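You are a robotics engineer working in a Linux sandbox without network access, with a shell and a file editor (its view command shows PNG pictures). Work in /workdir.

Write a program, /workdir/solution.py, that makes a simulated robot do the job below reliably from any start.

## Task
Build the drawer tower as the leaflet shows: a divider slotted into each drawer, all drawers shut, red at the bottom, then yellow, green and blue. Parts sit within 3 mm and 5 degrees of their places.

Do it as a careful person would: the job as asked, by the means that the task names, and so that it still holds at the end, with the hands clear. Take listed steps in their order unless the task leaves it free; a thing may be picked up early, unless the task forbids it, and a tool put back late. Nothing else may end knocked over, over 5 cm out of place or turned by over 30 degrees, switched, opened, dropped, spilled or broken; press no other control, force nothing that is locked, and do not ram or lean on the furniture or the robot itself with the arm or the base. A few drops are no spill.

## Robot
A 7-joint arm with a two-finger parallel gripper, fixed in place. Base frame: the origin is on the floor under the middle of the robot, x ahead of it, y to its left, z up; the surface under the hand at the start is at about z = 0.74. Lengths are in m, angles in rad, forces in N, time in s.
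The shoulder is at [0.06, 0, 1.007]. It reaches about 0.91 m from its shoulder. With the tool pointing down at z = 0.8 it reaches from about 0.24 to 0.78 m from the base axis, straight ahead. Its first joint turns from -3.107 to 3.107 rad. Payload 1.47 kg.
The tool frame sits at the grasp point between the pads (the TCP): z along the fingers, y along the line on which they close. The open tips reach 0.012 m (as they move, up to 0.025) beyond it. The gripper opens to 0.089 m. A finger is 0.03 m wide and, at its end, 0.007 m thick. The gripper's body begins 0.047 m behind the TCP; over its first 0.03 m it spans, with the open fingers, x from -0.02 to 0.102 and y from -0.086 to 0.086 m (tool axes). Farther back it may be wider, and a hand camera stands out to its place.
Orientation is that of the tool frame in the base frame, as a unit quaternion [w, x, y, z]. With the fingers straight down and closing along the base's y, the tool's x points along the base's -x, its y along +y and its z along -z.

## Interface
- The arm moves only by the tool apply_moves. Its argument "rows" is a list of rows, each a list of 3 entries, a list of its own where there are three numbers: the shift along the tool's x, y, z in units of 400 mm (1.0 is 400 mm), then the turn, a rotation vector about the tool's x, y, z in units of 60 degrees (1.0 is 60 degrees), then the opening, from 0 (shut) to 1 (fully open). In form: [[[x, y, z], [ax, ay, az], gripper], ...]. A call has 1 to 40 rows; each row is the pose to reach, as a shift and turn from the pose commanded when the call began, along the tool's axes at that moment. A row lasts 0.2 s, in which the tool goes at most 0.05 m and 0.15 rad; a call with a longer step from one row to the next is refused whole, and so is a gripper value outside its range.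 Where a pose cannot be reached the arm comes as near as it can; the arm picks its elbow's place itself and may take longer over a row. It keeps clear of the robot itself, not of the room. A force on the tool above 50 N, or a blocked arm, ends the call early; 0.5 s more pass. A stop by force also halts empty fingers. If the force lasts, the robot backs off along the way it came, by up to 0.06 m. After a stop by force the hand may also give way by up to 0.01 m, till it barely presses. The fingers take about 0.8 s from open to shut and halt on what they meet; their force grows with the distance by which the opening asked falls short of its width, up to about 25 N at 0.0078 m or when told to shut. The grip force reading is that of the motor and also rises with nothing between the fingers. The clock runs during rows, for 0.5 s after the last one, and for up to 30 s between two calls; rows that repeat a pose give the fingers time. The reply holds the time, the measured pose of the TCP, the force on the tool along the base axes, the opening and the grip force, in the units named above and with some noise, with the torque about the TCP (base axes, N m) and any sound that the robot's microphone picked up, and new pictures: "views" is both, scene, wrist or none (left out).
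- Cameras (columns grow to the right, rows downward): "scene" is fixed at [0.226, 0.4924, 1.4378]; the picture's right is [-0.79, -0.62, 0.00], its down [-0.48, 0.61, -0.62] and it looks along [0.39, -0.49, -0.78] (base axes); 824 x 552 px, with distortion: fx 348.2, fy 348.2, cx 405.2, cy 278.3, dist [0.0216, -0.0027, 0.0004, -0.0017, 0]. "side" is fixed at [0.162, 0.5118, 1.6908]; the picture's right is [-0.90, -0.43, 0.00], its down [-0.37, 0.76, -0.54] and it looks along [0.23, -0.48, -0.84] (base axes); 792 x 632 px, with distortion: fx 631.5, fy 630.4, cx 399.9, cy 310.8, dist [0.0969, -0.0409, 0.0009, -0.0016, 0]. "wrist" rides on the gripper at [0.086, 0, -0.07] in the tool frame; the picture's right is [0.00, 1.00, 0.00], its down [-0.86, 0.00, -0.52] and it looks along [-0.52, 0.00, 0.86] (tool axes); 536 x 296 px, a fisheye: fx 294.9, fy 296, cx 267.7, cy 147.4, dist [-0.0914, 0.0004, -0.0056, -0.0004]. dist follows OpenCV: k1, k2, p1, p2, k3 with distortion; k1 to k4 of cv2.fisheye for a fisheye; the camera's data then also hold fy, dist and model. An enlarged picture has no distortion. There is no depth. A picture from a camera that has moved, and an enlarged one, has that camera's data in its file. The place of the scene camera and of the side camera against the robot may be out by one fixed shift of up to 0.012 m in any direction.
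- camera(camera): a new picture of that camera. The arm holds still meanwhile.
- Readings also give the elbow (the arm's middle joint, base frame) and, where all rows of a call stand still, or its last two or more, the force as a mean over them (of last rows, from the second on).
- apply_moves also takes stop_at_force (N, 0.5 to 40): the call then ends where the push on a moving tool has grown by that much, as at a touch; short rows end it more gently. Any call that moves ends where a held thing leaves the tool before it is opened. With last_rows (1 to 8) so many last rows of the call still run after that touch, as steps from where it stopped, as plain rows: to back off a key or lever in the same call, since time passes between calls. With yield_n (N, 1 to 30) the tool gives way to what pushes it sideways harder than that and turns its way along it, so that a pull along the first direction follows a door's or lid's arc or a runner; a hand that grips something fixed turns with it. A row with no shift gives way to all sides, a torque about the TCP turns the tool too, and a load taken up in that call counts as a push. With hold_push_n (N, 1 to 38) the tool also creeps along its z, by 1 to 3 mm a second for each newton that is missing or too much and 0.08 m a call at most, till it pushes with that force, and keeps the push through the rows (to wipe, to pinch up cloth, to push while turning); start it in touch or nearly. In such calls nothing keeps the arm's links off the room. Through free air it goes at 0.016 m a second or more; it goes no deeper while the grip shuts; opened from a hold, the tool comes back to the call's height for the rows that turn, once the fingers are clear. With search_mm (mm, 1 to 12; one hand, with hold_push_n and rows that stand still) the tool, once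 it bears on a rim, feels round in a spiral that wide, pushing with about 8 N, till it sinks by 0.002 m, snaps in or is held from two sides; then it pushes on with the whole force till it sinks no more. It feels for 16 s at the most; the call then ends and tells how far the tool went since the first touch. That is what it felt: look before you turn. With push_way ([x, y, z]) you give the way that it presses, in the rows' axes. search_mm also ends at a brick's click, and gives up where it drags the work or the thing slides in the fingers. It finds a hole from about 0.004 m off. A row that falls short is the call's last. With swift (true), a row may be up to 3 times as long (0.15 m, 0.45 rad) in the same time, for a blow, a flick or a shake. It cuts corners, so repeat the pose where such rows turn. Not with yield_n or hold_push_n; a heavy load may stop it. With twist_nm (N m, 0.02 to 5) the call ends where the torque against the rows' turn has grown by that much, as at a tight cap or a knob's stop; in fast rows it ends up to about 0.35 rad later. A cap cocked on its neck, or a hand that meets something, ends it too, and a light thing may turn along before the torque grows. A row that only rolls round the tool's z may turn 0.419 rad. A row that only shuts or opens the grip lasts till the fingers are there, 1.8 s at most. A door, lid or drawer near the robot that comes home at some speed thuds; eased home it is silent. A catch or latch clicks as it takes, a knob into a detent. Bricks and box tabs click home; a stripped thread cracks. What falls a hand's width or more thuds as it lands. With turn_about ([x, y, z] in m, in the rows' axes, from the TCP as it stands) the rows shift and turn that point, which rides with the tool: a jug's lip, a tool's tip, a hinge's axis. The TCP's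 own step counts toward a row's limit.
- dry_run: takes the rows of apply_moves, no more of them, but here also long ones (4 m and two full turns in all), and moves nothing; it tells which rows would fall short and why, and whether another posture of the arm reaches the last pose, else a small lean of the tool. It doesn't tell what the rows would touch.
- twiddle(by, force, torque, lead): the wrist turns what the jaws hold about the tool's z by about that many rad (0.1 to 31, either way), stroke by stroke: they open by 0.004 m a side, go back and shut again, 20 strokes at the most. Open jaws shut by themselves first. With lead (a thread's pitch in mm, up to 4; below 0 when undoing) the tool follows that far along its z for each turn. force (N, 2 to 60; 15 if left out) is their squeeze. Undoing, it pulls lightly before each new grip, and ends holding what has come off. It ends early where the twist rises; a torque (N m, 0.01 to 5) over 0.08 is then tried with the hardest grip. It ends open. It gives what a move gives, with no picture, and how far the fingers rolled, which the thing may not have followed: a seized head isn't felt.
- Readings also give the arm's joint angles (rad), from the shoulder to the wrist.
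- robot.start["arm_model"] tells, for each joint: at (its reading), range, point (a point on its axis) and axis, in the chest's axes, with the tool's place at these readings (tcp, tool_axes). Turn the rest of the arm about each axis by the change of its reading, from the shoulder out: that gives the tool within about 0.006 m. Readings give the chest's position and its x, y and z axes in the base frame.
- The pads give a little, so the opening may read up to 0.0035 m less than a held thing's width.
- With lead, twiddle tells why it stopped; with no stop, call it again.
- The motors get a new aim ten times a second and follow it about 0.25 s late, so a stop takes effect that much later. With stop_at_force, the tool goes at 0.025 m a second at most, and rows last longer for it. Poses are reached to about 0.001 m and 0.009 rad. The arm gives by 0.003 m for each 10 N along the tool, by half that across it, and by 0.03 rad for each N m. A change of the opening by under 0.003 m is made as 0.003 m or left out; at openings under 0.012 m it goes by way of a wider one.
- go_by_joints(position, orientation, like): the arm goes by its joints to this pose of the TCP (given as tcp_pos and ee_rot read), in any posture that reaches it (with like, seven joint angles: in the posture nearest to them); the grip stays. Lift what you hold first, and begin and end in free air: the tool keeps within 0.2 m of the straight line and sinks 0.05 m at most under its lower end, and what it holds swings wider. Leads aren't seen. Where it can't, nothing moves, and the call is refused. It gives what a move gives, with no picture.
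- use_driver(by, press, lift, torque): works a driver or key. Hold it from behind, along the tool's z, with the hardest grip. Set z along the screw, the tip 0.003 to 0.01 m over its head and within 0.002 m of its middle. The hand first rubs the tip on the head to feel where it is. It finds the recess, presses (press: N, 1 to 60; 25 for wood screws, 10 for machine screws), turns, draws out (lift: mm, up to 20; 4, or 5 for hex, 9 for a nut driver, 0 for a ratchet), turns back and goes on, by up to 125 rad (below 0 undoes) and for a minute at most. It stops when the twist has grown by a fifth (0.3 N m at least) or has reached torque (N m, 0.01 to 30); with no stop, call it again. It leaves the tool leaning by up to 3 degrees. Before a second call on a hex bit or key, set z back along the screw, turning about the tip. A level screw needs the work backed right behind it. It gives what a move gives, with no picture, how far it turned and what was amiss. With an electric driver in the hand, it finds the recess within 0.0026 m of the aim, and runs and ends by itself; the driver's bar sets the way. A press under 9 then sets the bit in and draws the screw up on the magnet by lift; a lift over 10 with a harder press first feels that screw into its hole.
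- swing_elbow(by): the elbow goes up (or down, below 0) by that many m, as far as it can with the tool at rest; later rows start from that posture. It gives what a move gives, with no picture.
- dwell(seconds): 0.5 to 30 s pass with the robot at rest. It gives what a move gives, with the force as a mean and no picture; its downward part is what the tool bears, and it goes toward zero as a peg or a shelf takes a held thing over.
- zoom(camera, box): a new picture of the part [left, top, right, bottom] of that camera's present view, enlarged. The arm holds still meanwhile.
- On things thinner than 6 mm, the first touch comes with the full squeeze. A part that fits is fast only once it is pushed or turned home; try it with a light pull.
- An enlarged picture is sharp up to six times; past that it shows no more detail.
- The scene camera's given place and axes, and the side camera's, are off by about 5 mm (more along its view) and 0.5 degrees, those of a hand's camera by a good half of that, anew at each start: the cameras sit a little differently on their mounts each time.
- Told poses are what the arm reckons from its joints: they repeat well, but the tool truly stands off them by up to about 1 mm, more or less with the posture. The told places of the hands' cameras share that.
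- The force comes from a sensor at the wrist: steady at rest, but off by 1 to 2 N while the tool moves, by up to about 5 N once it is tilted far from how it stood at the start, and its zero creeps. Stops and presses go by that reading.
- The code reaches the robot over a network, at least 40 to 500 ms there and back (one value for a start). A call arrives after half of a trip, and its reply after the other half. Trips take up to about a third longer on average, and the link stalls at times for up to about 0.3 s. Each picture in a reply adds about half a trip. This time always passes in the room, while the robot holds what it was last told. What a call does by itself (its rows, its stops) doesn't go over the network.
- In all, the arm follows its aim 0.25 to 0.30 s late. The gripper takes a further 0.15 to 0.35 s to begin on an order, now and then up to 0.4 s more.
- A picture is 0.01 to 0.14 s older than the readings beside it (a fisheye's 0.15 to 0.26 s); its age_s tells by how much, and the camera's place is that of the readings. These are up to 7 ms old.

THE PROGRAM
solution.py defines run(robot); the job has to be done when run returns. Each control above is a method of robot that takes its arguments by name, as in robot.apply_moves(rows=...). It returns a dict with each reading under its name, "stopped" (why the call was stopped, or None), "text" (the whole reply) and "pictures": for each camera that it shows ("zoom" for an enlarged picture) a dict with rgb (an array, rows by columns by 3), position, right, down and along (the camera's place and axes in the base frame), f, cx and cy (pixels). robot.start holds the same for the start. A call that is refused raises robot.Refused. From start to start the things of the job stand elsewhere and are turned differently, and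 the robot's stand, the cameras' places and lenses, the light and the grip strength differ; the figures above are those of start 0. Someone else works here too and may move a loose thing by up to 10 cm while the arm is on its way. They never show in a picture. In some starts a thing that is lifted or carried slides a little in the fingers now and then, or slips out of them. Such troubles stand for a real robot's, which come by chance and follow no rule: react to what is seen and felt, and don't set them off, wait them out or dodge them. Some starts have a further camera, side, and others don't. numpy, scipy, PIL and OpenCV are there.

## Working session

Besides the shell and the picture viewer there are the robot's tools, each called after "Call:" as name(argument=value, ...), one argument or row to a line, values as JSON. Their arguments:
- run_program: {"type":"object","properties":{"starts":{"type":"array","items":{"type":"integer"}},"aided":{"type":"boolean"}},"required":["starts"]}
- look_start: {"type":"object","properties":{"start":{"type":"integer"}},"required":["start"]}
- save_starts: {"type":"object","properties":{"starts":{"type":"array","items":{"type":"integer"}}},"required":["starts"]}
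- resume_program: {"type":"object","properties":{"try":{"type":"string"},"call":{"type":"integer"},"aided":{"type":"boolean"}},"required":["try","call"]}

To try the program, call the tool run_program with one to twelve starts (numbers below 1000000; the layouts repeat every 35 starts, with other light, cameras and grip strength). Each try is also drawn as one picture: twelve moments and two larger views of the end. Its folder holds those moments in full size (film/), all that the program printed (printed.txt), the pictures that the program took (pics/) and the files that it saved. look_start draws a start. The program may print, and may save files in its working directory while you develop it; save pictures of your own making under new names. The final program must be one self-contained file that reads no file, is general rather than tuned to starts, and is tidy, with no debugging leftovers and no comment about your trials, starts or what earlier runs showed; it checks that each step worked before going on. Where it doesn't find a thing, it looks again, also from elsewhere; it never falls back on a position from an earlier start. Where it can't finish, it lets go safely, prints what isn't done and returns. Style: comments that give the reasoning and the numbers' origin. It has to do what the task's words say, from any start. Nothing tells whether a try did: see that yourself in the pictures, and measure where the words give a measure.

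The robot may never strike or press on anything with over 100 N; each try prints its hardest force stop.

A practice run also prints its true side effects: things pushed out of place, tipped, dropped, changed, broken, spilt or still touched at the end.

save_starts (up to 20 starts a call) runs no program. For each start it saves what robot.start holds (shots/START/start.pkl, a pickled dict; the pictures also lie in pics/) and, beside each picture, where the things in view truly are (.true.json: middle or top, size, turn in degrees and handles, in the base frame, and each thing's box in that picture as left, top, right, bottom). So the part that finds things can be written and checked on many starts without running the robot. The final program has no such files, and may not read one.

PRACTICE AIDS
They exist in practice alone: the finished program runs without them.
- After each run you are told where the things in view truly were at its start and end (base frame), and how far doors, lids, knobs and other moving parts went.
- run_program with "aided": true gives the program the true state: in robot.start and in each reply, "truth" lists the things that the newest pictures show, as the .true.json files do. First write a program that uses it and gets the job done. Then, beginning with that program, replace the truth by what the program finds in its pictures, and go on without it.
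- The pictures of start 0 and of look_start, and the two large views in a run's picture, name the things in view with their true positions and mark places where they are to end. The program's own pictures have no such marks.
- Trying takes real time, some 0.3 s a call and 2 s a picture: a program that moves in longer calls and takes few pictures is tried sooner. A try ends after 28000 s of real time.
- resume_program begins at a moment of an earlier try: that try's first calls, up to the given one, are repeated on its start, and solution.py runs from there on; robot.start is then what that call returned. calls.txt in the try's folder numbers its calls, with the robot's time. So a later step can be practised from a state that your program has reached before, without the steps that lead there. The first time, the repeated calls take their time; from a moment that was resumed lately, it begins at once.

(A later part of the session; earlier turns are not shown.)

```bash
cd /workdir; sed -n 1,360p dev/src/50_job.py
```

```text
# ---------------------------------------------------------------- the job

STEPS = [name for colour in ('red', 'yellow', 'green', 'blue')
         for name in ('frame', colour + ' drawer', 'divider')] + ['cover']


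def survey_stations(turn):
    """Poses that show the whole table; turn sets them aside, for a look from elsewhere.

    The way goes out along an arc with the camera looking straight down (it is set 0.54 rad to the
    fingers), twice raising its eye to the leaflet, and back along an inner arc for what the fingers hid.
    """
    outer = [(0.45, 1.2, 0, 0, 0.9) if abs(azimuth) == 0.2 else (0.51, 1.14, 0, 0, 0.54) for azimuth in OUTER_ARC]
    inner = [(0.37, 1.06, spin, 0, 0.25) for spin in (0.6, 0, -0.6)]
    return [from_polar(azimuth + turn, *rest) for azimuth, rest in zip((*OUTER_ARC, 0.7, 0, -0.7), outer + inner)]


OUTER_ARC = (-0.8, -0.4, -0.2, 0, 0.2, 0.4, 0.8)

# The room that the hand needs round the tower, most of it in front; no part is parked there.
TOWER_YARD = Solid([[-85, 85, -135, 85, 0, 50]])

# Where to try next, in steps of a goal's play, when a part lands on an edge instead of going in.
NUDGES = [(0, 0), (0, 0), (1, 0), (-1, 0), (0, 1), (2, 0), (-2, 0), (0, -1),
          (1, 1), (-1, 1), (3, 0), (-3, 0), (1, -1), (-1, -1)]

SURE = 0.33              # a close fit matches by 0.45 to 0.9 on the part, and by under 0.3 off it
PATIENCE = 10            # setbacks in a row, without a part built in, before the job is given up


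class Job:
    def __init__(self, robot):
        self.arm = Arm(robot)
        self.leaflet = None
        self.tower = []                  # the plate, and the parts built onto it
        self.loose = []                  # the other parts, and the dividers' block
        self.slots = BLOCK_SLOTS         # the slots that still hold a divider
        self.ground = None               # a polygon that is known to be table
        self.load = None                 # the part in the hand, posed in the tool frame
        self.grip = None                 # how it was taken
        self.origin = None               # and from where
        self.lost = []                   # parts that have to be searched for, posed as last known
        self.hues = {name: hue(colour) for name, colour in COLOURS.items()}      # renewed at each pick
        self.setbacks = 0                # since a part was last built in
        self.tries = []                  # the tool's poses at a fallen divider since then
        self.taken = []                  # places that looked free since then, but did not feel so

    # -- what is where

    def things(self, *but):
        return [thing for thing in [self.leaflet, *self.tower, *self.loose] if thing and thing not in but]

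    @property
    def to_do(self):
        return STEPS[max(0, len(self.tower) - 1):]

    @property
    def block(self):
        return next((thing for thing in self.loose if thing.name == 'block'), None)

    @property
    def strays(self):
        """The loose parts that a survey would miss."""
        return [thing for thing in self.loose if thing.shape is DIVIDER or not thing.standing]

    def goal(self):
        name = self.to_do[0]
        bases = (DRAWER,) if name == 'divider' else (FRAME, PLATE)
        return Goal(name, [thing for thing in self.tower if thing.shape in bases][-1])

    def wanted(self, found=()):
        """The names and shapes of what has to be about besides the tower and the things found."""
        shapes = {'frame': FRAME, 'cover': COVER}
        wanted = ([(name, shapes.get(name, DRAWER)) for name in self.to_do if name != 'divider']
                  + [('block', block_with(self.slots))] + ([] if self.tower else [('plate', PLATE)]))
        for thing in found:
            if (thing.name, thing.shape) in wanted:
                wanted.remove((thing.name, thing.shape))
        return wanted

    def sweep(self, stations, points=None):
        views = []
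        for T in stations:
            if find_route(self.arm.aim, T, self.arm.opening, self.things()):
                self.travel(T)
                views.append(self.arm.look(points))
        if not views:
            raise Trouble('the arm has no way to a place from which to look')
        return views

    def first_survey(self):
        """Finds the leaflet and the parts, and calibrates the hand camera on them."""
        arm, stations = self.arm, survey_stations(0.07 * self.setbacks)
        arm.grip(FULL_OPENING)
        arm.rise(max(0, 1.12 - arm.aim[2, 3]))
        arm.unwind(stations[0])
        views = self.sweep(stations)
        self.leaflet = find_leaflet(views)
        self.loose = find_parts(views, self.wanted(), [self.leaflet])
        arm.mount_error = calibrate(views, self.loose, arm.mount_error)

        # Close views from all sides settle the camera's place for the distance it will work at.
        part = min(self.loose, key=lambda thing: norm(thing.middle[:2] - [0.48, 0]))
        close = self.sweep(stations_round(part.middle, 0.12, self.things()))
        self.loose = find_parts(views, self.wanted(), [self.leaflet], self.loose)
        arm.mount_error = calibrate(views + close, self.loose, arm.mount_error)
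        self.ground = ground_under(self.loose)
        if self.wanted(self.loose):
            self.survey()

    def survey(self):
        """Looks over the whole table again, since something is not where it was."""
        self.arm.grip(FULL_OPENING)
        if len(self.tower) == 1:
            self.loose.append(self.tower.pop())
        views, before, block = [], self.loose, self.block
        fallen = self.strays
        for turn in (0.1, -0.15):
            views += self.sweep(survey_stations(turn * (-1) ** int(self.setbacks)))
            self.find_tower(views, fallen)
            self.loose = fallen + find_parts(views, self.wanted(fallen), [self.leaflet, *self.tower, *fallen], before)
            if not self.wanted(self.loose):
                break
        # What is missed because a fallen part covers it is taken to be still there.
        for thing in before:
            if ((thing.name, thing.shape) in self.wanted(self.loose) and any(overlap(thing, part) for part in fallen)
                    and not any(overlap(thing, part) for part in self.loose if part not in fallen)):
                self.loose.append(thing)
        # From afar its empty slots look like dividers, so the block is taken not to have been turned round.
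        if block and self.block and gap(block.T, self.block.T)[1] > np.pi / 2:
            self.block.T = self.block.T @ flat(0, 0, 0, np.pi)

    def find_tower(self, views, fallen):
        """Follows the tower, by its top frame, should it have been pushed aside."""
        frames = [thing for thing in self.tower if thing.shape is FRAME]
        if not frames:
            return
        top = frames[-1]

        def fit_at(T):
            others = [Thing('', thing.shape, T @ inv(top.T) @ thing.T) for thing in self.tower if thing is not top]
            return Fit(FRAME, T, views, on_level(6 * MM, 0.07), others + fallen)

        fit = fit_at(top.T)
        if fit.match < SURE:
            places = rim_places(views, FRAME, 6, free_cells([]), pose((0, 0, top.T[2, 3] - TABLE)),
                                yaw_of(top.T) + np.radians(np.arange(-60, 61, 4)))
            fit = max((fit_at(T) for T in places if gap(T, top.T)[0] < 0.12), key=lambda f: f.match, default=fit)
        if fit.match > SURE and gap(fit.T, top.T)[0] > 2 * MM:
            push = fit.T @ inv(top.T)
            for thing in self.tower:
                thing.T = push @ thing.T

    def look_round(self, spot, part, guesses):
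        """The best find of a part in views from all sides of a spot, as (worth, pose)."""
        things = self.things()
        tops = [thing.middle[2] for thing in self.things(self.leaflet) if norm(thing.middle[:2] - spot[:2]) < 0.09]
        spot = np.r_[spot[:2], np.mean([TABLE + 0.01, max(tops, default=TABLE)])]
        stations = stations_round(spot, 0.18 + spot[2] - TABLE, things)
        if len(stations) < 3:
            return 0, None
        views = self.sweep(stations, spot + 0.1 * np.vstack([np.eye(3), -np.eye(3)] * 2))
        return find_fallen(views, part.shape, self.hues[part.name], spot, guesses, things)

    def search(self, part):
        """Looks closely for a part that has fallen, which may even have landed in its place."""
        self.arm.grip(FULL_OPENING)
        goal, finds = self.goal(), [(LIKELY, None)]
        centre = part.middle if part.fell_at is None else part.fell_at
        for way in np.array([0, 1, 1j, -1, -1j]) * (0.11 + 0.015 * self.setbacks) * np.exp(0.7j * self.setbacks):
            spot = centre + [way.real, way.imag, 0]
            worth, T = self.look_round(spot, part, [part.T, self.origin, goal.home])
            # A find at the rim of the pictures gets a square look of its own.
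            if FAINT < worth < CERTAIN and norm((apply(T, part.shape.middle) - spot)[:2]) > 0.05:
                worth, T = self.look_round(apply(T, part.shape.middle), part, [T])
            finds.append((worth, T))
            if worth > CERTAIN:
                break
        worth, T = max(finds, key=lambda find: find[0])
        if T is not None:
            self.lost.remove(part)
            if part.name == goal.name and goal.met_by(T):
                self.tower.append(Thing(part.name, part.shape, goal.home))
            else:
                self.loose.append(Thing(part.name, part.shape, T))
                self.loose[-1].fell_at = centre if worth < CERTAIN else None

    def choose_front(self):
        """The plate is the same either way round; the front goes where drawers are easiest to put in."""
        plate = next((thing for thing in self.loose if thing.name == 'plate'), None)
        if plate is None:
            raise Trouble('the foot plate is not to be seen')
        self.loose.remove(plate)

        def trouble_with(T):
            goals = [Goal('drawer', Thing('frame', FRAME, raised(T, z * MM))) for z in (12, 132)]
            return (sum(goal.best([self.leaflet])[0] for goal in goals)
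                    + 0.3 * min(1, goals[0].best(self.things())[0]))

        plate.T = min((plate.T, plate.T @ flat(0, 0, 0, np.pi)), key=trouble_with)
        self.tower = [plate]

    # -- moving about

    def travel(self, T):
        if self.arm.flipped and self.load is None:
            # A move by the joints may stray by 0.2 m and sink by 0.05 m, so it is made high up and near.
            rest = from_polar(polar(self.arm.aim)[0], 0.45, 1.1, *polar(self.arm.aim)[3:4])
            self.arm.follow(find_route(self.arm.aim, rest, self.arm.opening, self.things()) or [])
            if self.arm.tool[2, 3] > 1.05:
                self.arm.unwind(rest)
        route = find_route(self.arm.aim, T, self.arm.opening, self.things(), self.load)
        if route is None:
            raise Trouble('no clear way for the arm')
        self.arm.go(route)

    def look_at(self, *things):
        return self.arm.look(np.vstack([apply(thing.T, thing.shape.points) for thing in things]))

    def holds(self):
        return self.load is not None and abs(self.arm.width - self.grip.width) < 1.5 * MM

    def held(self):
        """The part in the hand, posed in the base frame."""
        return Thing(self.load.name, self.load.shape, self.arm.tool @ self.load.T)

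    def tool_for(self, T):
        """The tool's pose that puts the part in the hand at T."""
        return T @ inv(self.load.T)

    def measure_load(self):
        """Measures the part in the hand anew. Gives the view, or None if it did not show the part.

        The pads fix the part across themselves; along them it may have slid or turned. A little
        play across them is allowed for the camera's own errors, which the base shares.
        """
        if not self.holds():
            raise Trouble(f'the {self.load.name} is no longer between the fingers')
        view, tool, shape = self.look_at(self.held()), self.arm.tool, self.load.shape
        slid = self.load.T @ self.grip.T
        start = tool @ pose(slid[:3, 3] * [1, 0, 1], turn_of(slid) * [0, 1, 0]) @ inv(self.grip.T)
        along = np.cross(tool[:3, 1], start[:3, 2])
        axes = np.c_[along, tool[:3, 1], np.cross(along, tool[:3, 1])]
        lever = apply(start, shape.middle) - apply(tool, 0.014 * UP)

        def fit_from(T, slide):
            return Fit(shape, T, [view], freedoms([slide, MM, slide], [0, 20 * slide, 0.006], axes, lever), self.things())

        # A divider held by its faces is seen edge on, which does not show a slide; that has to be felt.
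        edge_on = shape is DIVIDER and self.grip.width < NARROW
        fit = fit_from(start, 0 if edge_on else 2 * MM)
        if edge_on and fit.seen < 0.1:
            return view
        for slide in () if edge_on else (8 * MM, 16 * MM, 8 * MM):
            far = fit_from(fit.T, slide)
            if far.match > fit.match + 0.03:
                fit = fit_from(far.T, 2 * MM)
            elif fit.match > SURE:
                break
        if fit.match < SURE:
            return None
        self.load.T = inv(tool) @ fit.T
        return view

    # -- picking and putting down

    def candidates(self, name):
        """The parts of that name, each with the other things that are in its way."""
        parts = [(part, self.things(part)) for part in self.loose if part.name == name]
        if name == 'divider' and self.block and not parts:
            for y in self.slots:
                rest = Thing('block', block_with(tuple(slot for slot in self.slots if slot != y)), self.block.T)
                parts.append((Thing(name, DIVIDER, rest.T @ pose((0, y * MM, 4 * MM))), self.things(self.block) + [rest]))
        return parts

    def pick(self, part, grip):
        """Lifts a part. Gives False if a close look shows it the other way round than thought."""
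        arm = self.arm
        seen = part if part in self.loose else self.block
        within = inv(seen.T) @ part.T
        arm.grip(grip.opening)
        self.travel(part.T @ grip.hover)
        # The height is left a little free here as at the tower, so that the camera's errors cancel.
        basis = freedoms([4 * MM, 4 * MM, 1.5 * MM], [0, 0, 0.04]) if seen.standing else any_way(4 * MM, 0.04)
        if seen.shape is DIVIDER:
            basis = freedoms([MM, 3 * MM, 0], [0, 0, 0.04], seen.T[:3, :3])
        start = levelled(seen.T, TABLE) if seen.standing else seen.T
        views = [self.look_at(seen)]
        fit = either_way(seen.shape, start, views, basis, self.things(seen))
        if fit.match < SURE:
            raise Trouble(f'the {seen.name} is not where it was')
        seen.T = fit.T
        if gap(fit.T, start)[1] > 1:
            return False
        part.T = seen.T @ within
        if part.shape is not DIVIDER:
            self.hues[part.name] = np.median(face_hues(part.shape, part.T, views, self.things(part)), 0)
        arm.line(part.T @ grip.hover)
        if not arm.feel(part.T @ grip.T, 5):
            raise Trouble(f'the fingers met something on their way to the {part.name}')
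        arm.grip(0)
        self.load, self.grip, self.origin = Thing(part.name, part.shape, inv(arm.tool) @ part.T), grip, part.T
        self.load.T[1, 3] = inv(grip.T)[1, 3]          # closing has centred it between the pads
        if seen is part:
            self.loose.remove(part)
        if not self.holds() or (seen is part and self.measure_load() is None):
            self.let_go()
            raise Trouble(f'the fingers did not close on the {part.name}')
        if seen is not part:
            self.slots = tuple(y for y in self.slots if abs(y * MM - within[1, 3]) > MM)
            seen.shape = block_with(self.slots)
        down, clear, up = (part.T @ raised(grip.T, height) for height in (0, 0.012, CARRY))
        arm.go(straight(down, clear, 0.004) + straight(clear, up, 0.015))
        self.measure_load()
        return True

    def let_go(self):
        arm, on_end = self.arm, self.load.shape is not DIVIDER and tilt_of(self.held().T) > 1
        arm.grip(self.grip.opening)
        self.load = None
        if on_end:                       # rising fingers would catch a drawer's front
            arm.line(arm.aim @ WITHDRAWN, 0.01)
        arm.rise(0.045)

    def park(self, place):
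        """Stands the part in the hand on the table."""
        self.travel(self.tool_for(raised(place, CARRY)))
        # A part that cannot be measured may hang lower than thought, and so touch down early.
        slack = 4 * MM if self.measure_load() else 0.025
        self.arm.line(self.tool_for(raised(place, CARRY)))
        self.arm.feel(self.tool_for(raised(place, -MM)), 3)
        self.measure_load()
        part = self.held()
        if part.middle[2] - part.shape.middle[2] > TABLE + slack:
            self.taken.append(Thing('', part.shape, place))
            raise Trouble(f'something stands where the {part.name} was to be put down')
        self.loose.append(Thing(part.name, part.shape, levelled(part.T, TABLE)))
        self.let_go()

    def put_down(self):
        """Parks the part in the hand near where it came from, as it now lies in the fingers."""
        grip = Grip(inv(self.load.T), self.grip.width, self.grip.opening)
        place = levelled(self.origin, TABLE)
        things = self.things() + self.taken
        if not can_park(self.load.shape, grip, place, things, 2 * MM):
            way = plan_parking(Thing('', self.load.shape, place), [(0, grip)], things, [], self.ground)[1]
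            place = place if way is None else way[1]
        self.park(place)

    def shift(self, part, goal=None, away_from=None):
        """Moves a part to a free place, from which it is easy to take to its goal if it has one."""
        things = self.things(part)
        keep_out = [Thing('', TOWER_YARD, thing.T) for thing in (self.tower[0], away_from)] if away_from else []
        holds = list(itertools.islice(usable_grips(part, things), 5))
        way = plan_parking(part, holds, things, keep_out + self.taken, self.ground, goal)[1]
        if way is not None and self.pick(part, way[0]):
            self.park(way[1])
        return way is not None
```

```bash
cd /workdir; sed -n 361,720p dev/src/50_job.py; cat dev/hook.py; cat dev/ev.sh sm.sh
```

```text
    def fetch(self, goal):
        """Gets the next part into the hand, by way of the table where need be; gives its seat."""
        for _ in range(6):
            plans = []
            for part, things in self.candidates(goal.name):
                cost, way = plan_direct(part.T, goal, things)
                # Parts near the tower go first, which makes room there.
                plans.append((cost + 2 * norm(part.middle - apply(self.tower[0].T, np.array([0, -0.1, 0]))),
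                              cost, part, way))
            if not plans:
                raise Trouble(f'no {goal.name} is to be seen')
            _, cost, part, way = min(plans, key=lambda plan: plan[0])
            least, ideal = goal.best([self.leaflet, *self.tower])
            if ideal is None:
                break
            if cost > least + 0.55 and part.shape is not DIVIDER and self.shift(part, goal):
                continue
            if way is not None:
                seat = self.sight(goal, *way)
                if self.pick(part, way[0]):
                    return seat
            elif not self.make_room(part, goal, *ideal):
                break
        raise Trouble(f'no way to take the {goal.name} to the tower')

    def make_room(self, part, goal, grip, seat):
        """Moves aside a loose part that is in the hand's way, at the tower or at this part."""
        needs = [(stops(seat, grip, goal.rise), grip)]
        needs += [(stops(part.T, hold, CARRY), hold)
                  for _, hold in itertools.islice(usable_grips(part, [self.leaflet, *self.tower]), 3)]
        return any(self.shift(other, away_from=part)
                   for poses, hold in needs for other in list(self.loose)
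                   if other not in (part, self.block) and not roomy(poses, hold.opening, [other]))

    # -- building in

    def sight(self, goal, grip, seat):
        """Measures the base before a part in the hand hides it, and gives the seat as it then is.

        The hand is turned as it will be with the part, so the camera's errors cancel.
        """
        base, T = goal.base, raised(seat @ grip.T, goal.rise)
        ahead = np.cross(T[:3, 1], UP)
        centred = pose(0.7 * ahead * ((base.middle - T[:3, 3]) @ ahead)) @ T
        self.arm.grip(NARROW)
        self.travel(centred if Posture(centred).strain < np.inf and roomy([centred], NARROW, self.things()) else T)
        views, others = [self.look_at(base)], self.things(base)
        # Half of its edges still match when it has slid along the others, so a wider search has its say.
        starts = base.T, Fit(base.shape, base.T, views, on_level(15 * MM, 0.06), others).T
        near, far = (Fit(base.shape, T, views, freedoms([3 * MM, 3 * MM, 1.5 * MM], [0, 0, 0.02]), others) for T in starts)
        fit = far if far.match > near.match + 0.1 else near
        if fit.match < SURE:
            raise Trouble(f'the {base.name} is not where it was')
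        push = fit.T @ inv(base.T)
        for thing in self.tower if fit is far else [base]:
            thing.T = push @ thing.T
        return push @ seat

    def check(self):
        """Measures the part in the hand, and insists on seeing it there."""
        view = self.measure_load()
        if view is None:
            raise Trouble(f'the {self.load.name} does not look as it should in the fingers')
        return view

    def height_over(self, seat):
        return (self.held().middle - apply(seat, self.load.shape.middle))[2]

    def lower(self, goal, seat):
        """Lowers the part by touch, trying a little aside whenever it lands on an edge."""
        arm = self.arm
        poses = [self.tool_for(raised(seat, height)) for height in (0, goal.rise)]
        if strain_of(poses) == np.inf or clearance(poses[0], self.grip.opening, self.things()) < -2 * MM:
            raise Trouble(f'the {goal.name} has slid too far in the fingers')
        arm.line(poses[1])
        # How far over its seat a part may seem to be when it is down; a divider's height is hard to see.
        slack = 12 * MM if goal.shape is DIVIDER else 2.5 * MM
        for nudge in NUDGES:
            aimed = pose(goal.base.T[:3, :2] @ (goal.play * nudge)) @ seat
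            arm.feel(self.tool_for(raised(aimed, goal.mouth + 7 * MM)), 3)
            self.check()
            arm.settle(self.tool_for(raised(aimed, goal.mouth + 4 * MM)))
            touched = not arm.feel(self.tool_for(raised(aimed, -4 * MM)), 3)
            if 1.5 * MM < self.height_over(seat) < 0.65 * goal.mouth:
                # It has gone in, but rubs on the tapers that centre it.
                touched = not arm.feel(raised(arm.aim, -self.height_over(seat) - 4 * MM), 7)
            self.check()
            if not touched:
                raise Trouble(f'there is nothing under the {goal.name}')
            if self.height_over(seat) < slack:
                return aimed
            if goal.shape is DIVIDER:
                self.load.T = inv(arm.tool) @ raised(self.held().T, min(0, goal.mouth - self.height_over(seat)))
            arm.line(raised(arm.aim, goal.mouth + 7 * MM - min(self.height_over(seat), goal.mouth)))
        raise Trouble(f'the {goal.name} does not go into its place')

    def shut(self, goal, lowered):
        """Slides the drawer in, swinging its back end aside if that meets a post.

        It is steered home by sight, since a push that could be felt would shift the light tower.
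        """
        arm = self.arm
        lifted = raised(lowered, self.height_over(lowered) + 0.6 * MM)
        for swing in (0, 0, 1, -1, 2, -2, 3, -3):
            start = lifted @ pose((0, -44 * MM, 0), (0, 0, 0.005 * swing)) @ pose((0, 44 * MM, 0))
            arm.settle(self.tool_for(start))
            still_open = goal.out
            for _ in range(3):
                free = arm.feel(pose(goal.home[:3, 1] * still_open) @ arm.aim, 2)
                self.check()
                still_open = -(inv(goal.home) @ self.held().T)[1, 3]
                if still_open < (0.7 * MM if free else 1.5 * MM):
                    return
                if not free:
                    break
        raise Trouble(f'the {goal.name} does not shut')

    def build_in(self, goal, seat):
        if goal.shape in (FRAME, COVER):
            # The pegs have half a millimetre of play, which must not add up from tier to tier.
            drift = (self.tower[0].middle - goal.base.middle) * [1, 1, 0]
            seat = pose(np.clip(drift, -0.4 * MM, 0.4 * MM)) @ seat
        self.travel(self.tool_for(raised(seat, goal.rise)))
        # Under the part, and in its shade, the base matches less well than in the open.
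        fit = Fit(goal.base.shape, goal.base.T, [self.check()], on_level(3 * MM, 0.02),
                  self.things(goal.base) + [self.held()])
        if fit.seen > 0.12 and fit.match < 0.7 * SURE:
            raise Trouble(f'the {goal.base.name} is no longer where it was')
        lowered = self.lower(goal, seat)
        if goal.out:
            self.shut(goal, lowered)
        self.lost.append(self.held())
        self.let_go()
        part = Thing(goal.name, goal.shape, goal.home)
        fit = Fit(part.shape, part.T, [self.look_at(part)], any_way(2 * MM, 0.03), self.things())
        if fit.match < SURE or not goal.met_by(fit.T):
            raise Trouble(f'the {goal.name} does not sit in its place')
        self.tower.append(part)
        self.lost.pop()

    # -- putting right what has fallen

    def reach_down(self, part, grip, back=0.04 * UP):
        """Closes the fingers on a fallen part, coming from that far back, and lifts it."""
        arm, at = self.arm, part.T @ grip.T
        arm.grip(grip.opening)
        self.travel(pose(back) @ at)
        fit = Fit(part.shape, part.T, [self.look_at(part)], on_level(2 * MM, 0.02), self.things(part))
        if fit.seen > 0.2 and fit.match < SURE:
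            raise Trouble(f'the fallen {part.name} is not where it was')
        at = fit.T @ grip.T
        arm.line(pose(back) @ at)
        advance = at[:3, 2] * (tip_reach(grip.width) - tip_reach(grip.opening))
        # A divider's edges can be taken only with the tips right down on whatever it lies on.
        further = 6 * MM if part.shape is DIVIDER and grip.width > NARROW else 0
        if not arm.feel(pose(-advance) @ raised(at, -further), 2.5):
            if arm.aim[2, 3] > at[2, 3] + 3 * MM:
                raise Trouble(f'the fingers met something on their way to the fallen {part.name}')
            # The tips move forward as they close; they are to end pressing by 2 mm, about 4 N.
            arm.follow([raised(arm.aim, -advance[2] - further / 3)])
        arm.grip(0)
        self.loose.remove(part)
        self.lost.append(part)
        # Any other width than the part's own means that they have missed it, or hold something more.
        if not any(max(width - 4 * MM, 1.2 * MM) < arm.width < width + 2 * MM
                   for width in (DIVIDER.size if part.shape is DIVIDER else [grip.width])):
            arm.grip(grip.opening)
            arm.feel(pose(back) @ at, 4)
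            raise Trouble(f'the fingers did not close on the fallen {part.name}')
        self.grip = Grip(inv(fit.T) @ arm.tool, arm.width, grip.opening)
        self.load = Thing(part.name, part.shape, inv(self.grip.T))
        self.lost.remove(part)
        arm.rise(CARRY)

    def set_down(self):
        """Lowers the part in the hand till it touches, and lets go; where it ends has to be seen."""
        self.arm.feel(raised(self.arm.aim, TABLE - 2 * MM - apply(self.held().T, self.load.shape.hull)[:, 2].min()), 2.5)
        self.lost.append(self.held())
        self.let_go()

    def stand_up(self, part, things):
        """Takes a divider that lies on the table by its ends, and stands it on its edge."""
        lying = min(lying_poses(part.T), key=lambda T: end_grip_cost(T, things))
        if not alike(DIVIDER, part.T, lying @ LYING, 2.5 * MM, 0.08) or end_grip_cost(lying, things) == np.inf:
            return False
        upright = Thing(part.name, DIVIDER, lying @ flat(0, 0, 0, -np.pi / 2))
        way = plan_parking(upright, [(0, END_GRIP)], things, [], self.ground)[1]
        if way is None:
            return False
        part.T = lying @ LYING
        self.reach_down(part, END_GRIP)
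        self.travel(self.tool_for(raised(way[1], CARRY)))
        # On an edge of 2.4 mm it topples from a tilt of 5 degrees on, so its angle in the fingers counts.
        self.measure_load()
        self.arm.settle(self.tool_for(raised(way[1], 0.01)))
        self.set_down()
        return True

    def lay_out(self, part, things, play=3.5 * MM, squeeze=0.0):
        """Seizes a divider however it lies, and lays it on the table where there is room to stand it up."""
        def cost_of(option):
            # A way of holding the hand that has been tried on this part before goes to the back.
            return option[0] + 0.4 * sum(gap(part.T @ option[1].T, T)[1] < 0.25 for T in self.tries)

        for _, grip in sorted(snatches(part.T, things, play, squeeze), key=cost_of)[:4]:
            tool = plan_laying(part.T, grip, things, self.ground)
            if tool is not None:
                self.tries.append(part.T @ grip.T)
                self.reach_down(part, grip)
                self.travel(raised(tool, TABLE + CARRY - apply(part.T, DIVIDER.hull)[:, 2].min()))
                self.set_down()
                return True
        return False

    def drag(self, part, things):
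        """Slides a divider under the fingertips, away from whatever leaves them no room."""
        arm, plan = self.arm, plan_drag(part.T, things)
        if plan is None:
            return False
        tool, shift = plan
        arm.grip(0)
        self.travel(raised(tool, 0.04))
        self.loose.remove(part)
        self.lost.append(part)
        if not arm.feel(raised(tool, -4 * MM), 2) and arm.aim[2, 3] < tool[2, 3] + 4 * MM:
            arm.wipe(shift, 3)
            part.T = pose(shift) @ part.T
        arm.rise(0.045)
        return True

    def right_divider(self, part):
        """Brings a fallen divider one step nearer to standing on the table."""
        things = self.things(part)
        # Behind a drawer's ribs there are but 3.4 mm to spare for a finger.
        if not (self.stand_up(part, things) or self.lay_out(part, things) or self.drag(part, things)
                or self.lay_out(part, things, 1.6 * MM, 1.5 * MM)):
            raise Trouble('no way to take the fallen divider')
        self.search(self.lost[-1])

    def topple(self, part):
        """Tips a part that has landed on its side back onto its floor."""
        arm, plan = self.arm, abs(part.T[2, 2]) < 0.35 and plan_topple(part, self.things(part))
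        if not plan:
            return False
        start, end = plan
        arm.grip(0)
        self.travel(raised(start, 0.04))
        self.loose.remove(part)
        self.lost.append(part)
        if arm.feel(start, 3):
            arm.feel(end, 4)
        arm.rise(0.06)
        part.T = pose(0.5 * (end - start)[:3, 3]) @ part.T
        self.search(part)
        return True

    def upend(self, part):
        """Stands a part that has landed upside down on its back end, from where it can be tipped."""
        plan = part.T[2, 2] < 0 and plan_upending(part, self.things(part), self.ground)
        if not plan:
            return False
        grip, stand = plan
        self.reach_down(part, grip, (part.T @ grip.T @ WITHDRAWN - part.T @ grip.T)[:3, 3])
        self.travel(self.tool_for(raised(stand, STAND_OFF)))
        self.set_down()
        self.search(self.lost[-1])
        return True

    def rescue(self, part):
        if part.shape is DIVIDER:
            self.right_divider(part)
        elif self.topple(part) or self.upend(part) or self.shift(part, away_from=self.tower[0]) or self.shift(part):
            self.survey()                # what it lay on may have moved
        else:
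            raise Trouble(f'no way to take the fallen {part.name}')

    def in_need(self, part):
        """Whether a stray part has to be put right before the building goes on."""
        if part.shape is not DIVIDER:
            return True
        return tilt_of(part.T) > 0.15 or not any(grip.final for _, grip in usable_grips(part, self.things(part)))

    # -- the whole

    def free_hand(self):
        """Gets the hand empty and clear after a setback."""
        if self.load and not self.holds():
            self.lost.append(self.held())
            self.load = None
        if self.load is None:
            self.arm.grip(max(self.arm.width, NARROW))
        self.arm.rise(0.06)
        if self.load and self.grip in grips(self.load.shape):
            self.put_down()
        elif self.load:
            self.set_down()

    def regroup(self):
        """After a setback, finds out anew where everything is."""
        self.free_hand()
        for part in self.strays:
            self.loose.remove(part)
            self.lost.append(part)
        for part in list(self.lost):
            self.search(part)
        if self.to_do:
            self.survey()
        self.lost = [part for part in self.lost if part.shape is DIVIDER or (part.name, part.shape) in self.wanted(self.loose)]

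    def build(self):
        upset = False
        while self.to_do and self.setbacks < PATIENCE:
            try:
                if self.ground is None:
                    self.first_survey()
                elif upset:
                    self.regroup()
                elif not self.tower:
                    self.choose_front()
                elif any(map(self.in_need, self.strays)):
                    self.setbacks += 0.5
                    self.rescue(next(filter(self.in_need, self.strays)))
                elif self.lost:
                    raise Trouble(f'the fallen {self.lost[0].name} is not to be seen')
                else:
                    goal = self.goal()
                    self.build_in(goal, self.fetch(goal))
                    self.setbacks, self.tries, self.taken = 0, [], []
                upset = False
            except Trouble as trouble:
                print(f'Setback: {trouble}.')
                self.setbacks, upset = self.setbacks + 1, True

    def finish(self):
        """Leaves the hand empty and clear of everything."""
        with suppress(Trouble):
            self.free_hand()
        with suppress(Trouble):
            if self.load:
                self.set_down()
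        with suppress(Trouble):
            self.travel(from_polar(0, 0.37, 1.1))
        print('Not built in: ' + ', '.join(self.to_do) + '.' if self.to_do else 'The tower is built.')


def run(robot):
    job = Job(robot)
    job.build()
    job.finish()


# ======== DEV HOOK ========
import pickle as _pk, time as _tm, traceback as _tb, sys as _sys
np.set_printoptions(suppress=True, linewidth=200, precision=1)
_L = dict(f=None, views=[], n=0, calls=0, job=None)
def _log(*a):
    print(*a, file=_L['f'], flush=True)
def _d(A, B):
    D = inv(A) @ B
    return np.r_[D[:3, 3], turn_of(D)] * 1e3
_print = print
def print(*a, **k):
    if 'file' in k: return _print(*a, **k)
    _log('PRINT', *a)
    if _L.get('echo'): _print(*a)
_follow = Arm.follow
def _f(self, poses, **o):
    T = poses[-1]; ok = _follow(self, poses, **o); r = self.reading
    _log(f"  t={r['clock']:.0f} {_sys._getframe(1).f_code.co_name}/{_sys._getframe(2).f_code.co_name} n={len(poses)} z={r['tcp_pos'][2]:.4f} err", np.r_[self.tool[:3,3]-T[:3,3], turn_of(self.tool@inv(T))]*1e3, 'F', r['ft_force'], 'w', r['grip_width'], 'j3 %.2f j6 %.2f j7 %.2f'%tuple(r['joint angles'][i] for i in (2,5,6)), (r['stopped'] or '')[:90], r.get('sound') or '')
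    return ok
Arm.follow = _f
_call = Arm.call
def _c(self, control, **k):
    T = self.tool; r = _call(self, control, **k)
    if control == 'swing_elbow': _log(f"  t={r['clock']:.0f} swing j3 {self.reading['joint angles'][2]:.2f} -> {r['joint angles'][2]:.2f}", (np.array(r['tcp_pos'])-T[:3,3])*1e3, r['stopped'] or '')
    return r
Arm.call = _c
_look = Arm.look
def _lk(self, points=None):
    v = _look(self, points); v.id = _L['n']; _L['n'] += 1; v.fits = []; j = _L['job']
    v.rec = dict(id=v.id, jpg=cv2.imencode('.png', v.rgb)[1], f=v.f, centre=v.centre, told=v.told, tool=v.tool, width=self.width, M=self.mount_error, fits=v.fits,
                 things=[(t.name, t.shape.boxes, t.T.copy()) for t in j.things()], load=j.load and (j.load.name, j.load.T.copy()), by=_sys._getframe(2).f_code.co_name)
    _L['views'].append(v.rec); return v
Arm.look = _lk
_fit = Fit.__init__
def _ft(self, shape, T, views, basis, *a, **k):
    _fit(self, shape, T, views, basis, *a, **k); fr = _sys._getframe(1); st = []
    while fr: st.append(fr.f_code.co_name); fr = fr.f_back
    if not {'find_parts', 'calibrate', 'find_leaflet', 'find_fallen'} & set(st):
        nm = {id(FRAME): 'frame', id(DRAWER): 'drawer', id(DIVIDER): 'divider', id(COVER): 'cover', id(PLATE): 'plate'}.get(id(shape), 'block')
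        _log(f"    fit v{[v.id for v in views]} {[s for s in st if s[0]!='<' and s not in ('either_way','fit_from','fit_at')][0]} {nm} m={self.match:.2f} seen={self.seen:.2f} f={views[-1].f:.0f} d", _d(T, self.T))
        for v in views: v.fits.append((nm, shape.boxes, T, self.T, self.match))
Fit.__init__ = _ft
def _wrap(name):
    fn = getattr(Job, name)
    def w(self, *a, **k):
        _log('>', name, *[getattr(x, 'name', '') for x in a], *[('grip', x.T[:3,3]*1e3, round(float(x.cost),2)) for x in a if isinstance(x, Grip)], f'cpu {_tm.process_time():.0f}')
        r = fn(self, *a, **k)
        if 'survey' in name: _log('  M', _d(np.eye(4), self.arm.mount_error), [(t.name, np.round(t.middle[:2]*1e3,1).tolist(), round(float(np.degrees(yaw_of(t.T))),1)) for t in self.things()])
        return r
    setattr(Job, name, w)
for _n in ('first_survey', 'survey', 'sight', 'pick', 'park', 'build_in', 'regroup', 'search', 'put_down', 'stand_up', 'lay_out', 'reach_down', 'set_down', 'drag', 'topple', 'upend', 'make_room', 'shift'):
    if hasattr(Job, _n): _wrap(_n)
_init = Job.__init__
def _i(self, robot): _L['job'] = self; _init(self, robot)
Job.__init__ = _i
_run = run
def run(robot):
    _L.update(f=open('log.txt', 'w'), views=[], n=0)
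    try: _run(robot)
    except Exception: _log(_tb.format_exc()); _print(_tb.format_exc()[-600:])
    finally:
        _pk.dump(_L['views'], open('views.pkl', 'wb')); j = _L['job']; _log('END', len(j.tower), 'clock', j.arm.reading['clock'], f'cpu {_tm.process_time():.0f}')
_ff = find_fallen
def find_fallen(views, shape, own, spot, guesses, things):
    part = _sys._getframe(1).f_locals['part']; w, T = _ff(views, shape, own, spot, guesses, things)
    views[0].rec['search'] = dict(ids=[v.id for v in views], name=part.name, spot=spot, guesses=guesses, own=own)
    if _L.get('truth'):
        c = [np.array(t['centre']) for t in _L['truth'] if all(k in t['name'] for k in part.name.split())]
        if c: _log('PRINT off %.0f' % (min(norm(x - apply(T, part.shape.middle)) for x in c) * 1e3))
    return w, T
_call0 = Arm.call
def _c0(self, control, **k):
    r = _call0(self, control, **k)
    if control == 'zoom' and r.get('truth'): _L['truth'] = r['truth']
    return r
Arm.call = _c0
#!/bin/bash
# events of runs: dev/ev.sh 017 [width]
for d in /workdir/runs/$1*; do echo "== $(basename $d) $(grep END $d/log.txt)"; grep -E "^DROP|^PRINT|^> (reach_down|drag|topple|upend|shift|make_room|put_down)|Error|left the tool" $d/log.txt | grep -v "(injected)" | sed -E 's/^PRINT //; s/^> ([a-z_]+).*/[\1]/; s/ m [0-9.]+ n [0-9.]+ s [0-9.]+ c [0-9.]+ k [0-9.]+//; s/found w/f/; s/^  t=([0-9]+) .*left the tool.*/NATURAL t=\1/' | cut -c1-${2:-110} | tr '\n' ';' | sed 's/DROP/\nDROP/g; s/NATURAL/\nNATURAL/g'; echo; done
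#!/bin/bash
# summary of runs: ./sm.sh 010
for d in /workdir/runs/$1_start*; do echo "== $(basename $d) $(grep END $d/log.txt) parks $(grep -c '> park' $d/log.txt) feels $(grep -c 'feel/build_in\|feel/lower' $d/log.txt)"; grep -E "Trouble|Setback|Not built|Error|Refused|not done|left the|thud" $d/log.txt | cut -c1-${2:-200}; done
```

```bash
cd /workdir/runs; ls 030_start44; grep -n "build_in" 030_start44/log.txt | head -30; grep -n "shut" 030_start44/log.txt | cut -c1-220
```

```text
calls.txt
film
film.png
log.txt
pics
printed.txt
solution.py
views.pkl
41:> build_in frame  cpu 35
128:> build_in frame  cpu 67
132:    fit v[51] build_in plate m=0.47 seen=0.34 f=387 d [-0.2  0.2  0.   0.   0.  -0.5]
143:    fit v[54] build_in frame m=0.60 seen=0.69 f=554 d [-0.1  0.3 -1.2  1.  -5.7  1.2]
163:> build_in red drawer  cpu 69
167:    fit v[59] build_in frame m=0.00 seen=0.00 f=482 d [ 0. -0.  0.  0.  0.  0.]
182:    fit v[63] build_in drawer m=0.62 seen=0.43 f=696 d [-0.9 -0.1 -0.1 -2.   2.7 -0.8]
199:> build_in divider  cpu 71
202:    fit v[67] build_in drawer m=0.81 seen=0.17 f=779 d [ 0.5 -0.2  0.   0.   0.   2.1]
211:    fit v[70] build_in divider m=0.83 seen=0.36 f=936 d [-0.1  0.4  0.2 -1.3 11.4 -1.8]
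231:> build_in frame  cpu 73
235:    fit v[75] build_in frame m=0.65 seen=0.20 f=384 d [-0.2 -0.1  0.   0.   0.  -0.2]
246:    fit v[78] build_in frame m=0.61 seen=0.66 f=550 d [-0.7 -0.2  0.1  2.2  9.1  0.1]
266:> build_in yellow drawer  cpu 76
270:    fit v[83] build_in frame m=0.00 seen=0.00 f=405 d [0. 0. 0. 0. 0. 0.]
286:    fit v[87] build_in drawer m=0.62 seen=0.42 f=656 d [-0.8 -0.8 -0.4 -0.7  1.1  0. ]
303:> build_in divider  cpu 77
439:> build_in divider  cpu 123
442:    fit v[135] build_in drawer m=0.77 seen=0.14 f=779 d [-0.5 -0.3  0.   0.   0.  -0.1]
454:    fit v[138] build_in divider m=0.80 seen=0.48 f=933 d [ 0.1 -1.8  0.1 -2.3 -6.  -0.6]
475:> build_in frame  cpu 126
479:    fit v[143] build_in frame m=0.53 seen=0.20 f=392 d [-0.1  0.3  0.   0.   0.  -0.2]
491:    fit v[146] build_in frame m=0.60 seen=0.66 f=556 d [-0.4  0.2  0.5  3.2 11.2 -1.4]
511:> build_in green drawer  cpu 130
515:    fit v[151] build_in frame m=0.00 seen=0.00 f=407 d [0. 0. 0. 0. 0. 0.]
530:    fit v[155] build_in drawer m=0.61 seen=0.42 f=637 d [-0.1 -0.5 -0.2 -2.1  0.4 -1.7]
547:> build_in divider  cpu 132
550:    fit v[159] build_in drawer m=0.70 seen=0.17 f=766 d [0.3 0.3 0.  0.  0.  0.7]
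561:    fit v[162] build_in divider m=0.77 seen=0.57 f=952 d [-0.4 -0.3  1.2 -9.   8.7  3.5]
581:> build_in frame  cpu 136
177:  t=359 feel/shut n=3 z=0.7871 err [ 0.1  1.  -0.  -1.2  3.9  1.6] F [0.0, 0.2, 0.4] w 0.0239 j3 0.46 j6 0.59 j7 -0.29  
281:  t=477 feel/shut n=3 z=0.8280 err [-0.2 -0.   0.4  1.6  0.1 -0.9] F [-0.2, 0.4, -0.2] w 0.0239 j3 0.03 j6 0.83 j7 -0.48  
525:  t=933 feel/shut n=3 z=0.8675 err [-0.1 -0.1 -0.5  0.5  0.4 -0.4] F [-0.2, 0.2, 0.0] w 0.0239 j3 0.12 j6 0.98 j7 -0.42  
630:  t=1059 feel/shut n=3 z=0.9082 err [ 0.1 -0.3  0.   0.2 -2.8  1.5] F [-0.7, 0.0, -0.4] w 0.0239 j3 0.10 j6 1.06 j7 -0.44  
```

```bash
cd /workdir/runs; n=$(grep -n "nothing under" 030_start40/log.txt | head -1 | cut -d: -f1); sed -n "$((n-40)),$((n+25))p" 030_start40/log.txt | cut -c1-230
```

```text
  t=199 go/travel n=11 z=1.1404 err [-0.2  0.3  0.4 -2.6 -2.   0.4] F [-0.1, 0.4, -0.4] w 0.0888 j3 0.25 j6 0.84 j7 -0.08  
  t=202 go/travel n=12 z=1.0599 err [-0.4 -0.1 -0.1  1.6  3.   2.7] F [0.0, 0.3, -0.6] w 0.0888 j3 -0.00 j6 1.16 j7 -0.75  
  t=206 go/travel n=16 z=1.0595 err [-0.3 -0.2 -0.5 -3.6  1.2  0.7] F [-0.4, 0.0, -0.4] w 0.0888 j3 -0.06 j6 1.10 j7 0.04  
  t=210 go/travel n=16 z=1.0604 err [ 0.3 -0.1  0.4  3.4  3.6  2.9] F [-0.8, -0.1, 0.0] w 0.0888 j3 -0.12 j6 1.18 j7 0.81  
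    fit v[29, 30, 31, 32, 33, 34, 35, 36, 37, 38] find_tower frame m=0.69 seen=4.25 f=335 d [-0.   0.4  0.   0.   0.  -1.1]
  M [1.6 1.6 2.4 8.  1.8 0. ] [('leaflet', [920.7, 111.5], -97.2), ('plate', [649.4, 16.7], -69.4), ('frame', [649.3, 16.9], -69.4), ('cover', [677.4, -440.4], 57.8), ('frame', [666.6, 177.2], -146.2), ('yellow drawer', [464.6, -1
> sight red drawer   ('grip', array([ -0. , -85.3,  31.1]), 0.09) cpu 49
  t=221 grip/sight n=2 z=1.0604 err [ 0.2 -0.1  0.3  3.4  3.6  2.9] F [-0.8, -0.2, -0.1] w 0.0132 j3 -0.12 j6 1.18 j7 0.81  
  t=227 go/travel n=27 z=0.8536 err [-0.3 -0.   0.2  0.8  0.2 -1.1] F [0.0, 0.2, -0.4] w 0.0132 j3 0.11 j6 0.46 j7 -0.52  
    fit v[39] sight frame m=0.52 seen=0.58 f=589 d [-0.   0.   0.   0.   0.  -0.5]
    fit v[39] sight frame m=0.49 seen=0.58 f=589 d [-0.   0.1 -0.2  0.   0.  -0.3]
    fit v[39] sight frame m=0.49 seen=0.58 f=589 d [-0.   0.  -0.2  0.   0.   0.1]
> pick red drawer  ('grip', array([ -0. , -85.3,  31.1]), 0.09) cpu 49
  t=229 grip/pick n=2 z=0.8537 err [-0.2 -0.1  0.2  0.8  0.2 -1.1] F [-0.1, 0.2, -0.4] w 0.0384 j3 0.11 j6 0.46 j7 -0.52  
  t=233 go/travel n=15 z=0.8372 err [ 0.4 -0.2  0.  -2.1 -1.3  4.4] F [-0.4, 0.2, -0.5] w 0.0384 j3 -0.33 j6 0.83 j7 0.49  
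    fit v[40] pick drawer m=0.70 seen=0.50 f=718 d [-0.1 -0.6  0.3  0.   0.  -1.6]
    fit v[40] pick drawer m=0.51 seen=0.42 f=718 d [ 0.1  3.7  0.2  0.   0.  -1.5]
  t=234 go/line n=2 z=0.8372 err [-0.   0.1 -0.2 -1.2 -2.3 -2.8] F [-0.3, 0.2, -0.1] w 0.0384 j3 -0.34 j6 0.83 j7 0.50  
  t=238 feel/pick n=17 z=0.7719 err [ 0.2  0.   0.6 -1.2 -2.3 -2.8] F [-0.5, 0.3, -0.1] w 0.0384 j3 -0.32 j6 0.72 j7 0.51  
  t=240 grip/pick n=2 z=0.7706 err [ 0.2 -0.2 -0.7 -1.2 -2.3 -2.8] F [-0.1, 0.3, -0.3] w 0.024 j3 -0.32 j6 0.72 j7 0.51  
    fit v[41] measure_load drawer m=0.71 seen=0.42 f=523 d [-0.2 -0.1 -0.1  1.3  0.   6.1]
    fit v[41] measure_load drawer m=0.71 seen=0.42 f=523 d [-0.   0.   0.  -0.1  0.   0.7]
  t=243 go/pick n=10 z=0.8485 err [ 0.2 -0.2  0.2 -0.3 -0.2 -2.2] F [-0.4, 0.5, -0.6] w 0.024 j3 -0.34 j6 0.85 j7 0.50  
    fit v[42] measure_load drawer m=0.70 seen=0.42 f=524 d [ 0.3  0.3 -0.1 -1.2  0.   5.5]
    fit v[42] measure_load drawer m=0.70 seen=0.42 f=524 d [-0.  -0.  -0.  -1.   0.   0.8]
> build_in red drawer  cpu 50
  t=249 go/travel n=24 z=0.8526 err [-0.8 -0.9 -0.  -2.2  0.3 -6. ] F [-0.4, 0.7, -0.5] w 0.024 j3 -0.05 j6 0.41 j7 -0.66  
    fit v[43] measure_load drawer m=0.66 seen=0.42 f=524 d [-0.3 -0.5  0.2  0.9  0.   7.4]
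    fit v[43] measure_load drawer m=0.65 seen=0.42 f=524 d [-0.   0.   0.   0.4 -0.   0.7]
    fit v[43] build_in frame m=0.00 seen=0.00 f=524 d [-0. -0.  0.  0.  0.  0.]
  t=250 go/line n=2 z=0.8526 err [-0.4  0.6  0.1 -1.8 -0.6 -4.1] F [0.1, 0.7, -0.7] w 0.024 j3 -0.04 j6 0.41 j7 -0.66  
  t=252 feel/lower n=6 z=0.8291 err [ 0.1 -0.1 -0.4 -1.8 -0.6 -4.1] F [0.1, 0.5, -0.6] w 0.024 j3 -0.03 j6 0.34 j7 -0.70  
    fit v[44] measure_load drawer m=0.66 seen=0.42 f=524 d [ 0.  -0.2 -0.1 -0.2 -0.   7. ]
    fit v[44] measure_load drawer m=0.66 seen=0.42 f=524 d [-0.   0.   0.   0.8 -0.   1. ]
  t=253 go/line n=2 z=0.8269 err [-0.3 -0.3  0.3 -1.9 -0.4 -4.5] F [-0.2, 0.0, -1.0] w 0.024 j3 -0.03 j6 0.34 j7 -0.71  
  t=255 go/settle n=4 z=0.8266 err [ 0.7  0.1 -0.  -2.5  1.5 -2.5] F [-0.1, 0.0, -1.1] w 0.024 j3 -0.03 j6 0.34 j7 -0.70  
  t=258 feel/lower n=12 z=0.7913 err [ 0.1 -0.3  9.7 -3.5 -2.7 -4.8] F [-0.8, 0.3, -0.9] w 0.024 j3 0.02 j6 0.24 j7 -0.78 stopped in row 12: the force on the tool changed by as much as was asked; the commanded po 
  t=259 feel/lower n=3 z=0.7852 err [ 1.3  0.2  3.7  1.1 -6.2 -4. ] F [-0.4, 0.6, 3.4] w 0.024 j3 0.04 j6 0.22 j7 -0.80  
    fit v[45] measure_load drawer m=0.71 seen=0.42 f=524 d [ 0.  -0.   0.4  6.8  0.   6.1]
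    fit v[45] measure_load drawer m=0.71 seen=0.42 f=524 d [-0.   0.   0.   0.7  0.   0.7]
PRINT Setback: there is nothing under the red drawer.
> regroup cpu 51
  t=261 go/line n=8 z=0.8422 err [ 0.1  0.2  0.7 -2.2  1.5 -4.4] F [-0.6, 0.1, -0.6] w 0.024 j3 -0.04 j6 0.38 j7 -0.67  
> put_down cpu 51
> park  cpu 51
  t=267 go/travel n=23 z=0.8480 err [-0.2 -0.1  0.2 -2.6 -2.7 -2.5] F [-0.3, 0.5, -0.8] w 0.024 j3 -0.32 j6 0.86 j7 0.51  
    fit v[46] measure_load drawer m=0.71 seen=0.42 f=524 d [-0.1  0.6  0.1 -3.   0.   6.7]
    fit v[46] measure_load drawer m=0.71 seen=0.42 f=524 d [-0.  -0.  -0.  -1.   0.   0.8]
  t=268 go/line n=2 z=0.8479 err [ 0.1  0.6  0.5 -0.5 -0.6 -1.9] F [-0.5, 0.6, -0.8] w 0.024 j3 -0.32 j6 0.85 j7 0.52  
  t=273 feel/park n=20 z=0.7705 err [ 0.5  0.2  1.1 -3.2 -1.9 -2.8] F [0.1, 0.3, 0.9] w 0.024 j3 -0.30 j6 0.72 j7 0.53  
    fit v[47] measure_load drawer m=0.70 seen=0.42 f=520 d [-0.   0.2 -0.   1.   0.   8.3]
    fit v[47] measure_load drawer m=0.70 seen=0.42 f=520 d [-0.  -0.  -0.  -1.1  0.   1. ]
  t=274 grip/let_go n=2 z=0.7691 err [-0.5  0.2 -0.3 -1.6 -2.3  0.1] F [-0.8, 0.4, -0.2] w 0.038 j3 -0.30 j6 0.71 j7 0.52  
  t=276 go/line n=6 z=0.8149 err [-0.5  0.8  0.5 -1.6 -2.3  0.1] F [-0.7, 0.0, -0.1] w 0.038 j3 -0.31 j6 0.79 j7 0.52  
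> survey cpu 52
  t=278 grip/survey n=2 z=0.8148 err [-0.3  0.6  0.3 -1.6 -2.3  0.1] F [-0.7, 0.0, -0.2] w 0.0888 j3 -0.31 j6 0.79 j7 0.52  
  t=283 go/travel n=20 z=1.1401 err [ 0.3  0.2  0.1  4.9 -2.9 -1.7] F [-0.7, 0.5, -0.1] w 0.0888 j3 -0.57 j6 0.87 j7 0.21  
  t=285 swing j3 -0.57 -> -0.16 [ 0.2  0.  -0.4] 
  t=288 go/travel n=11 z=1.1404 err [-0.  -0.2  0.4 -2.3 -0.1 -0.5] F [0.0, 0.1, -0.3] w 0.0888 j3 0.01 j6 0.84 j7 0.00  
  t=291 go/travel n=12 z=1.2006 err [-0.5  0.3  0.6  0.3 -1.3 -2. ] F [-0.4, 0.5, -0.3] w 0.0888 j3 0.07 j6 0.52 j7 -0.07  
  t=294 go/travel n=12 z=1.1403 err [-0.3  0.1  0.3 -2.4 -1.6 -1. ] F [-0.4, 0.6, -0.5] w 0.0888 j3 0.17 j6 0.84 j7 -0.06  
  t=297 go/travel n=12 z=1.1996 err [-0.1 -0.1 -0.4  0.3  0.8 -5.6] F [-0.2, 0.7, -0.5] w 0.0888 j3 0.17 j6 0.53 j7 -0.17  
  t=300 go/travel n=12 z=1.1395 err [ 0.4  0.2 -0.5  2.8  2.2 -4.5] F [-0.2, 0.7, -0.7] w 0.0888 j3 0.32 j6 0.84 j7 -0.10  
  t=304 go/travel n=11 z=1.1398 err [ 0.1 -0.4 -0.2  2.9 -0.2 -2. ] F [-0.1, 0.3, -0.4] w 0.0888 j3 0.47 j6 0.85 j7 -0.17  
  t=307 go/travel n=11 z=1.0603 err [ 0.1  0.2  0.3 -0.8  3.2 -1.4] F [-0.2, 0.4, -0.7] w 0.0888 j3 0.20 j6 1.19 j7 -0.85  
  t=311 go/travel n=16 z=1.0598 err [-0.5 -0.1 -0.2  3.7 -0.8 -0.7] F [0.1, 0.0, -0.6] w 0.0888 j3 0.13 j6 1.10 j7 -0.08  
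```

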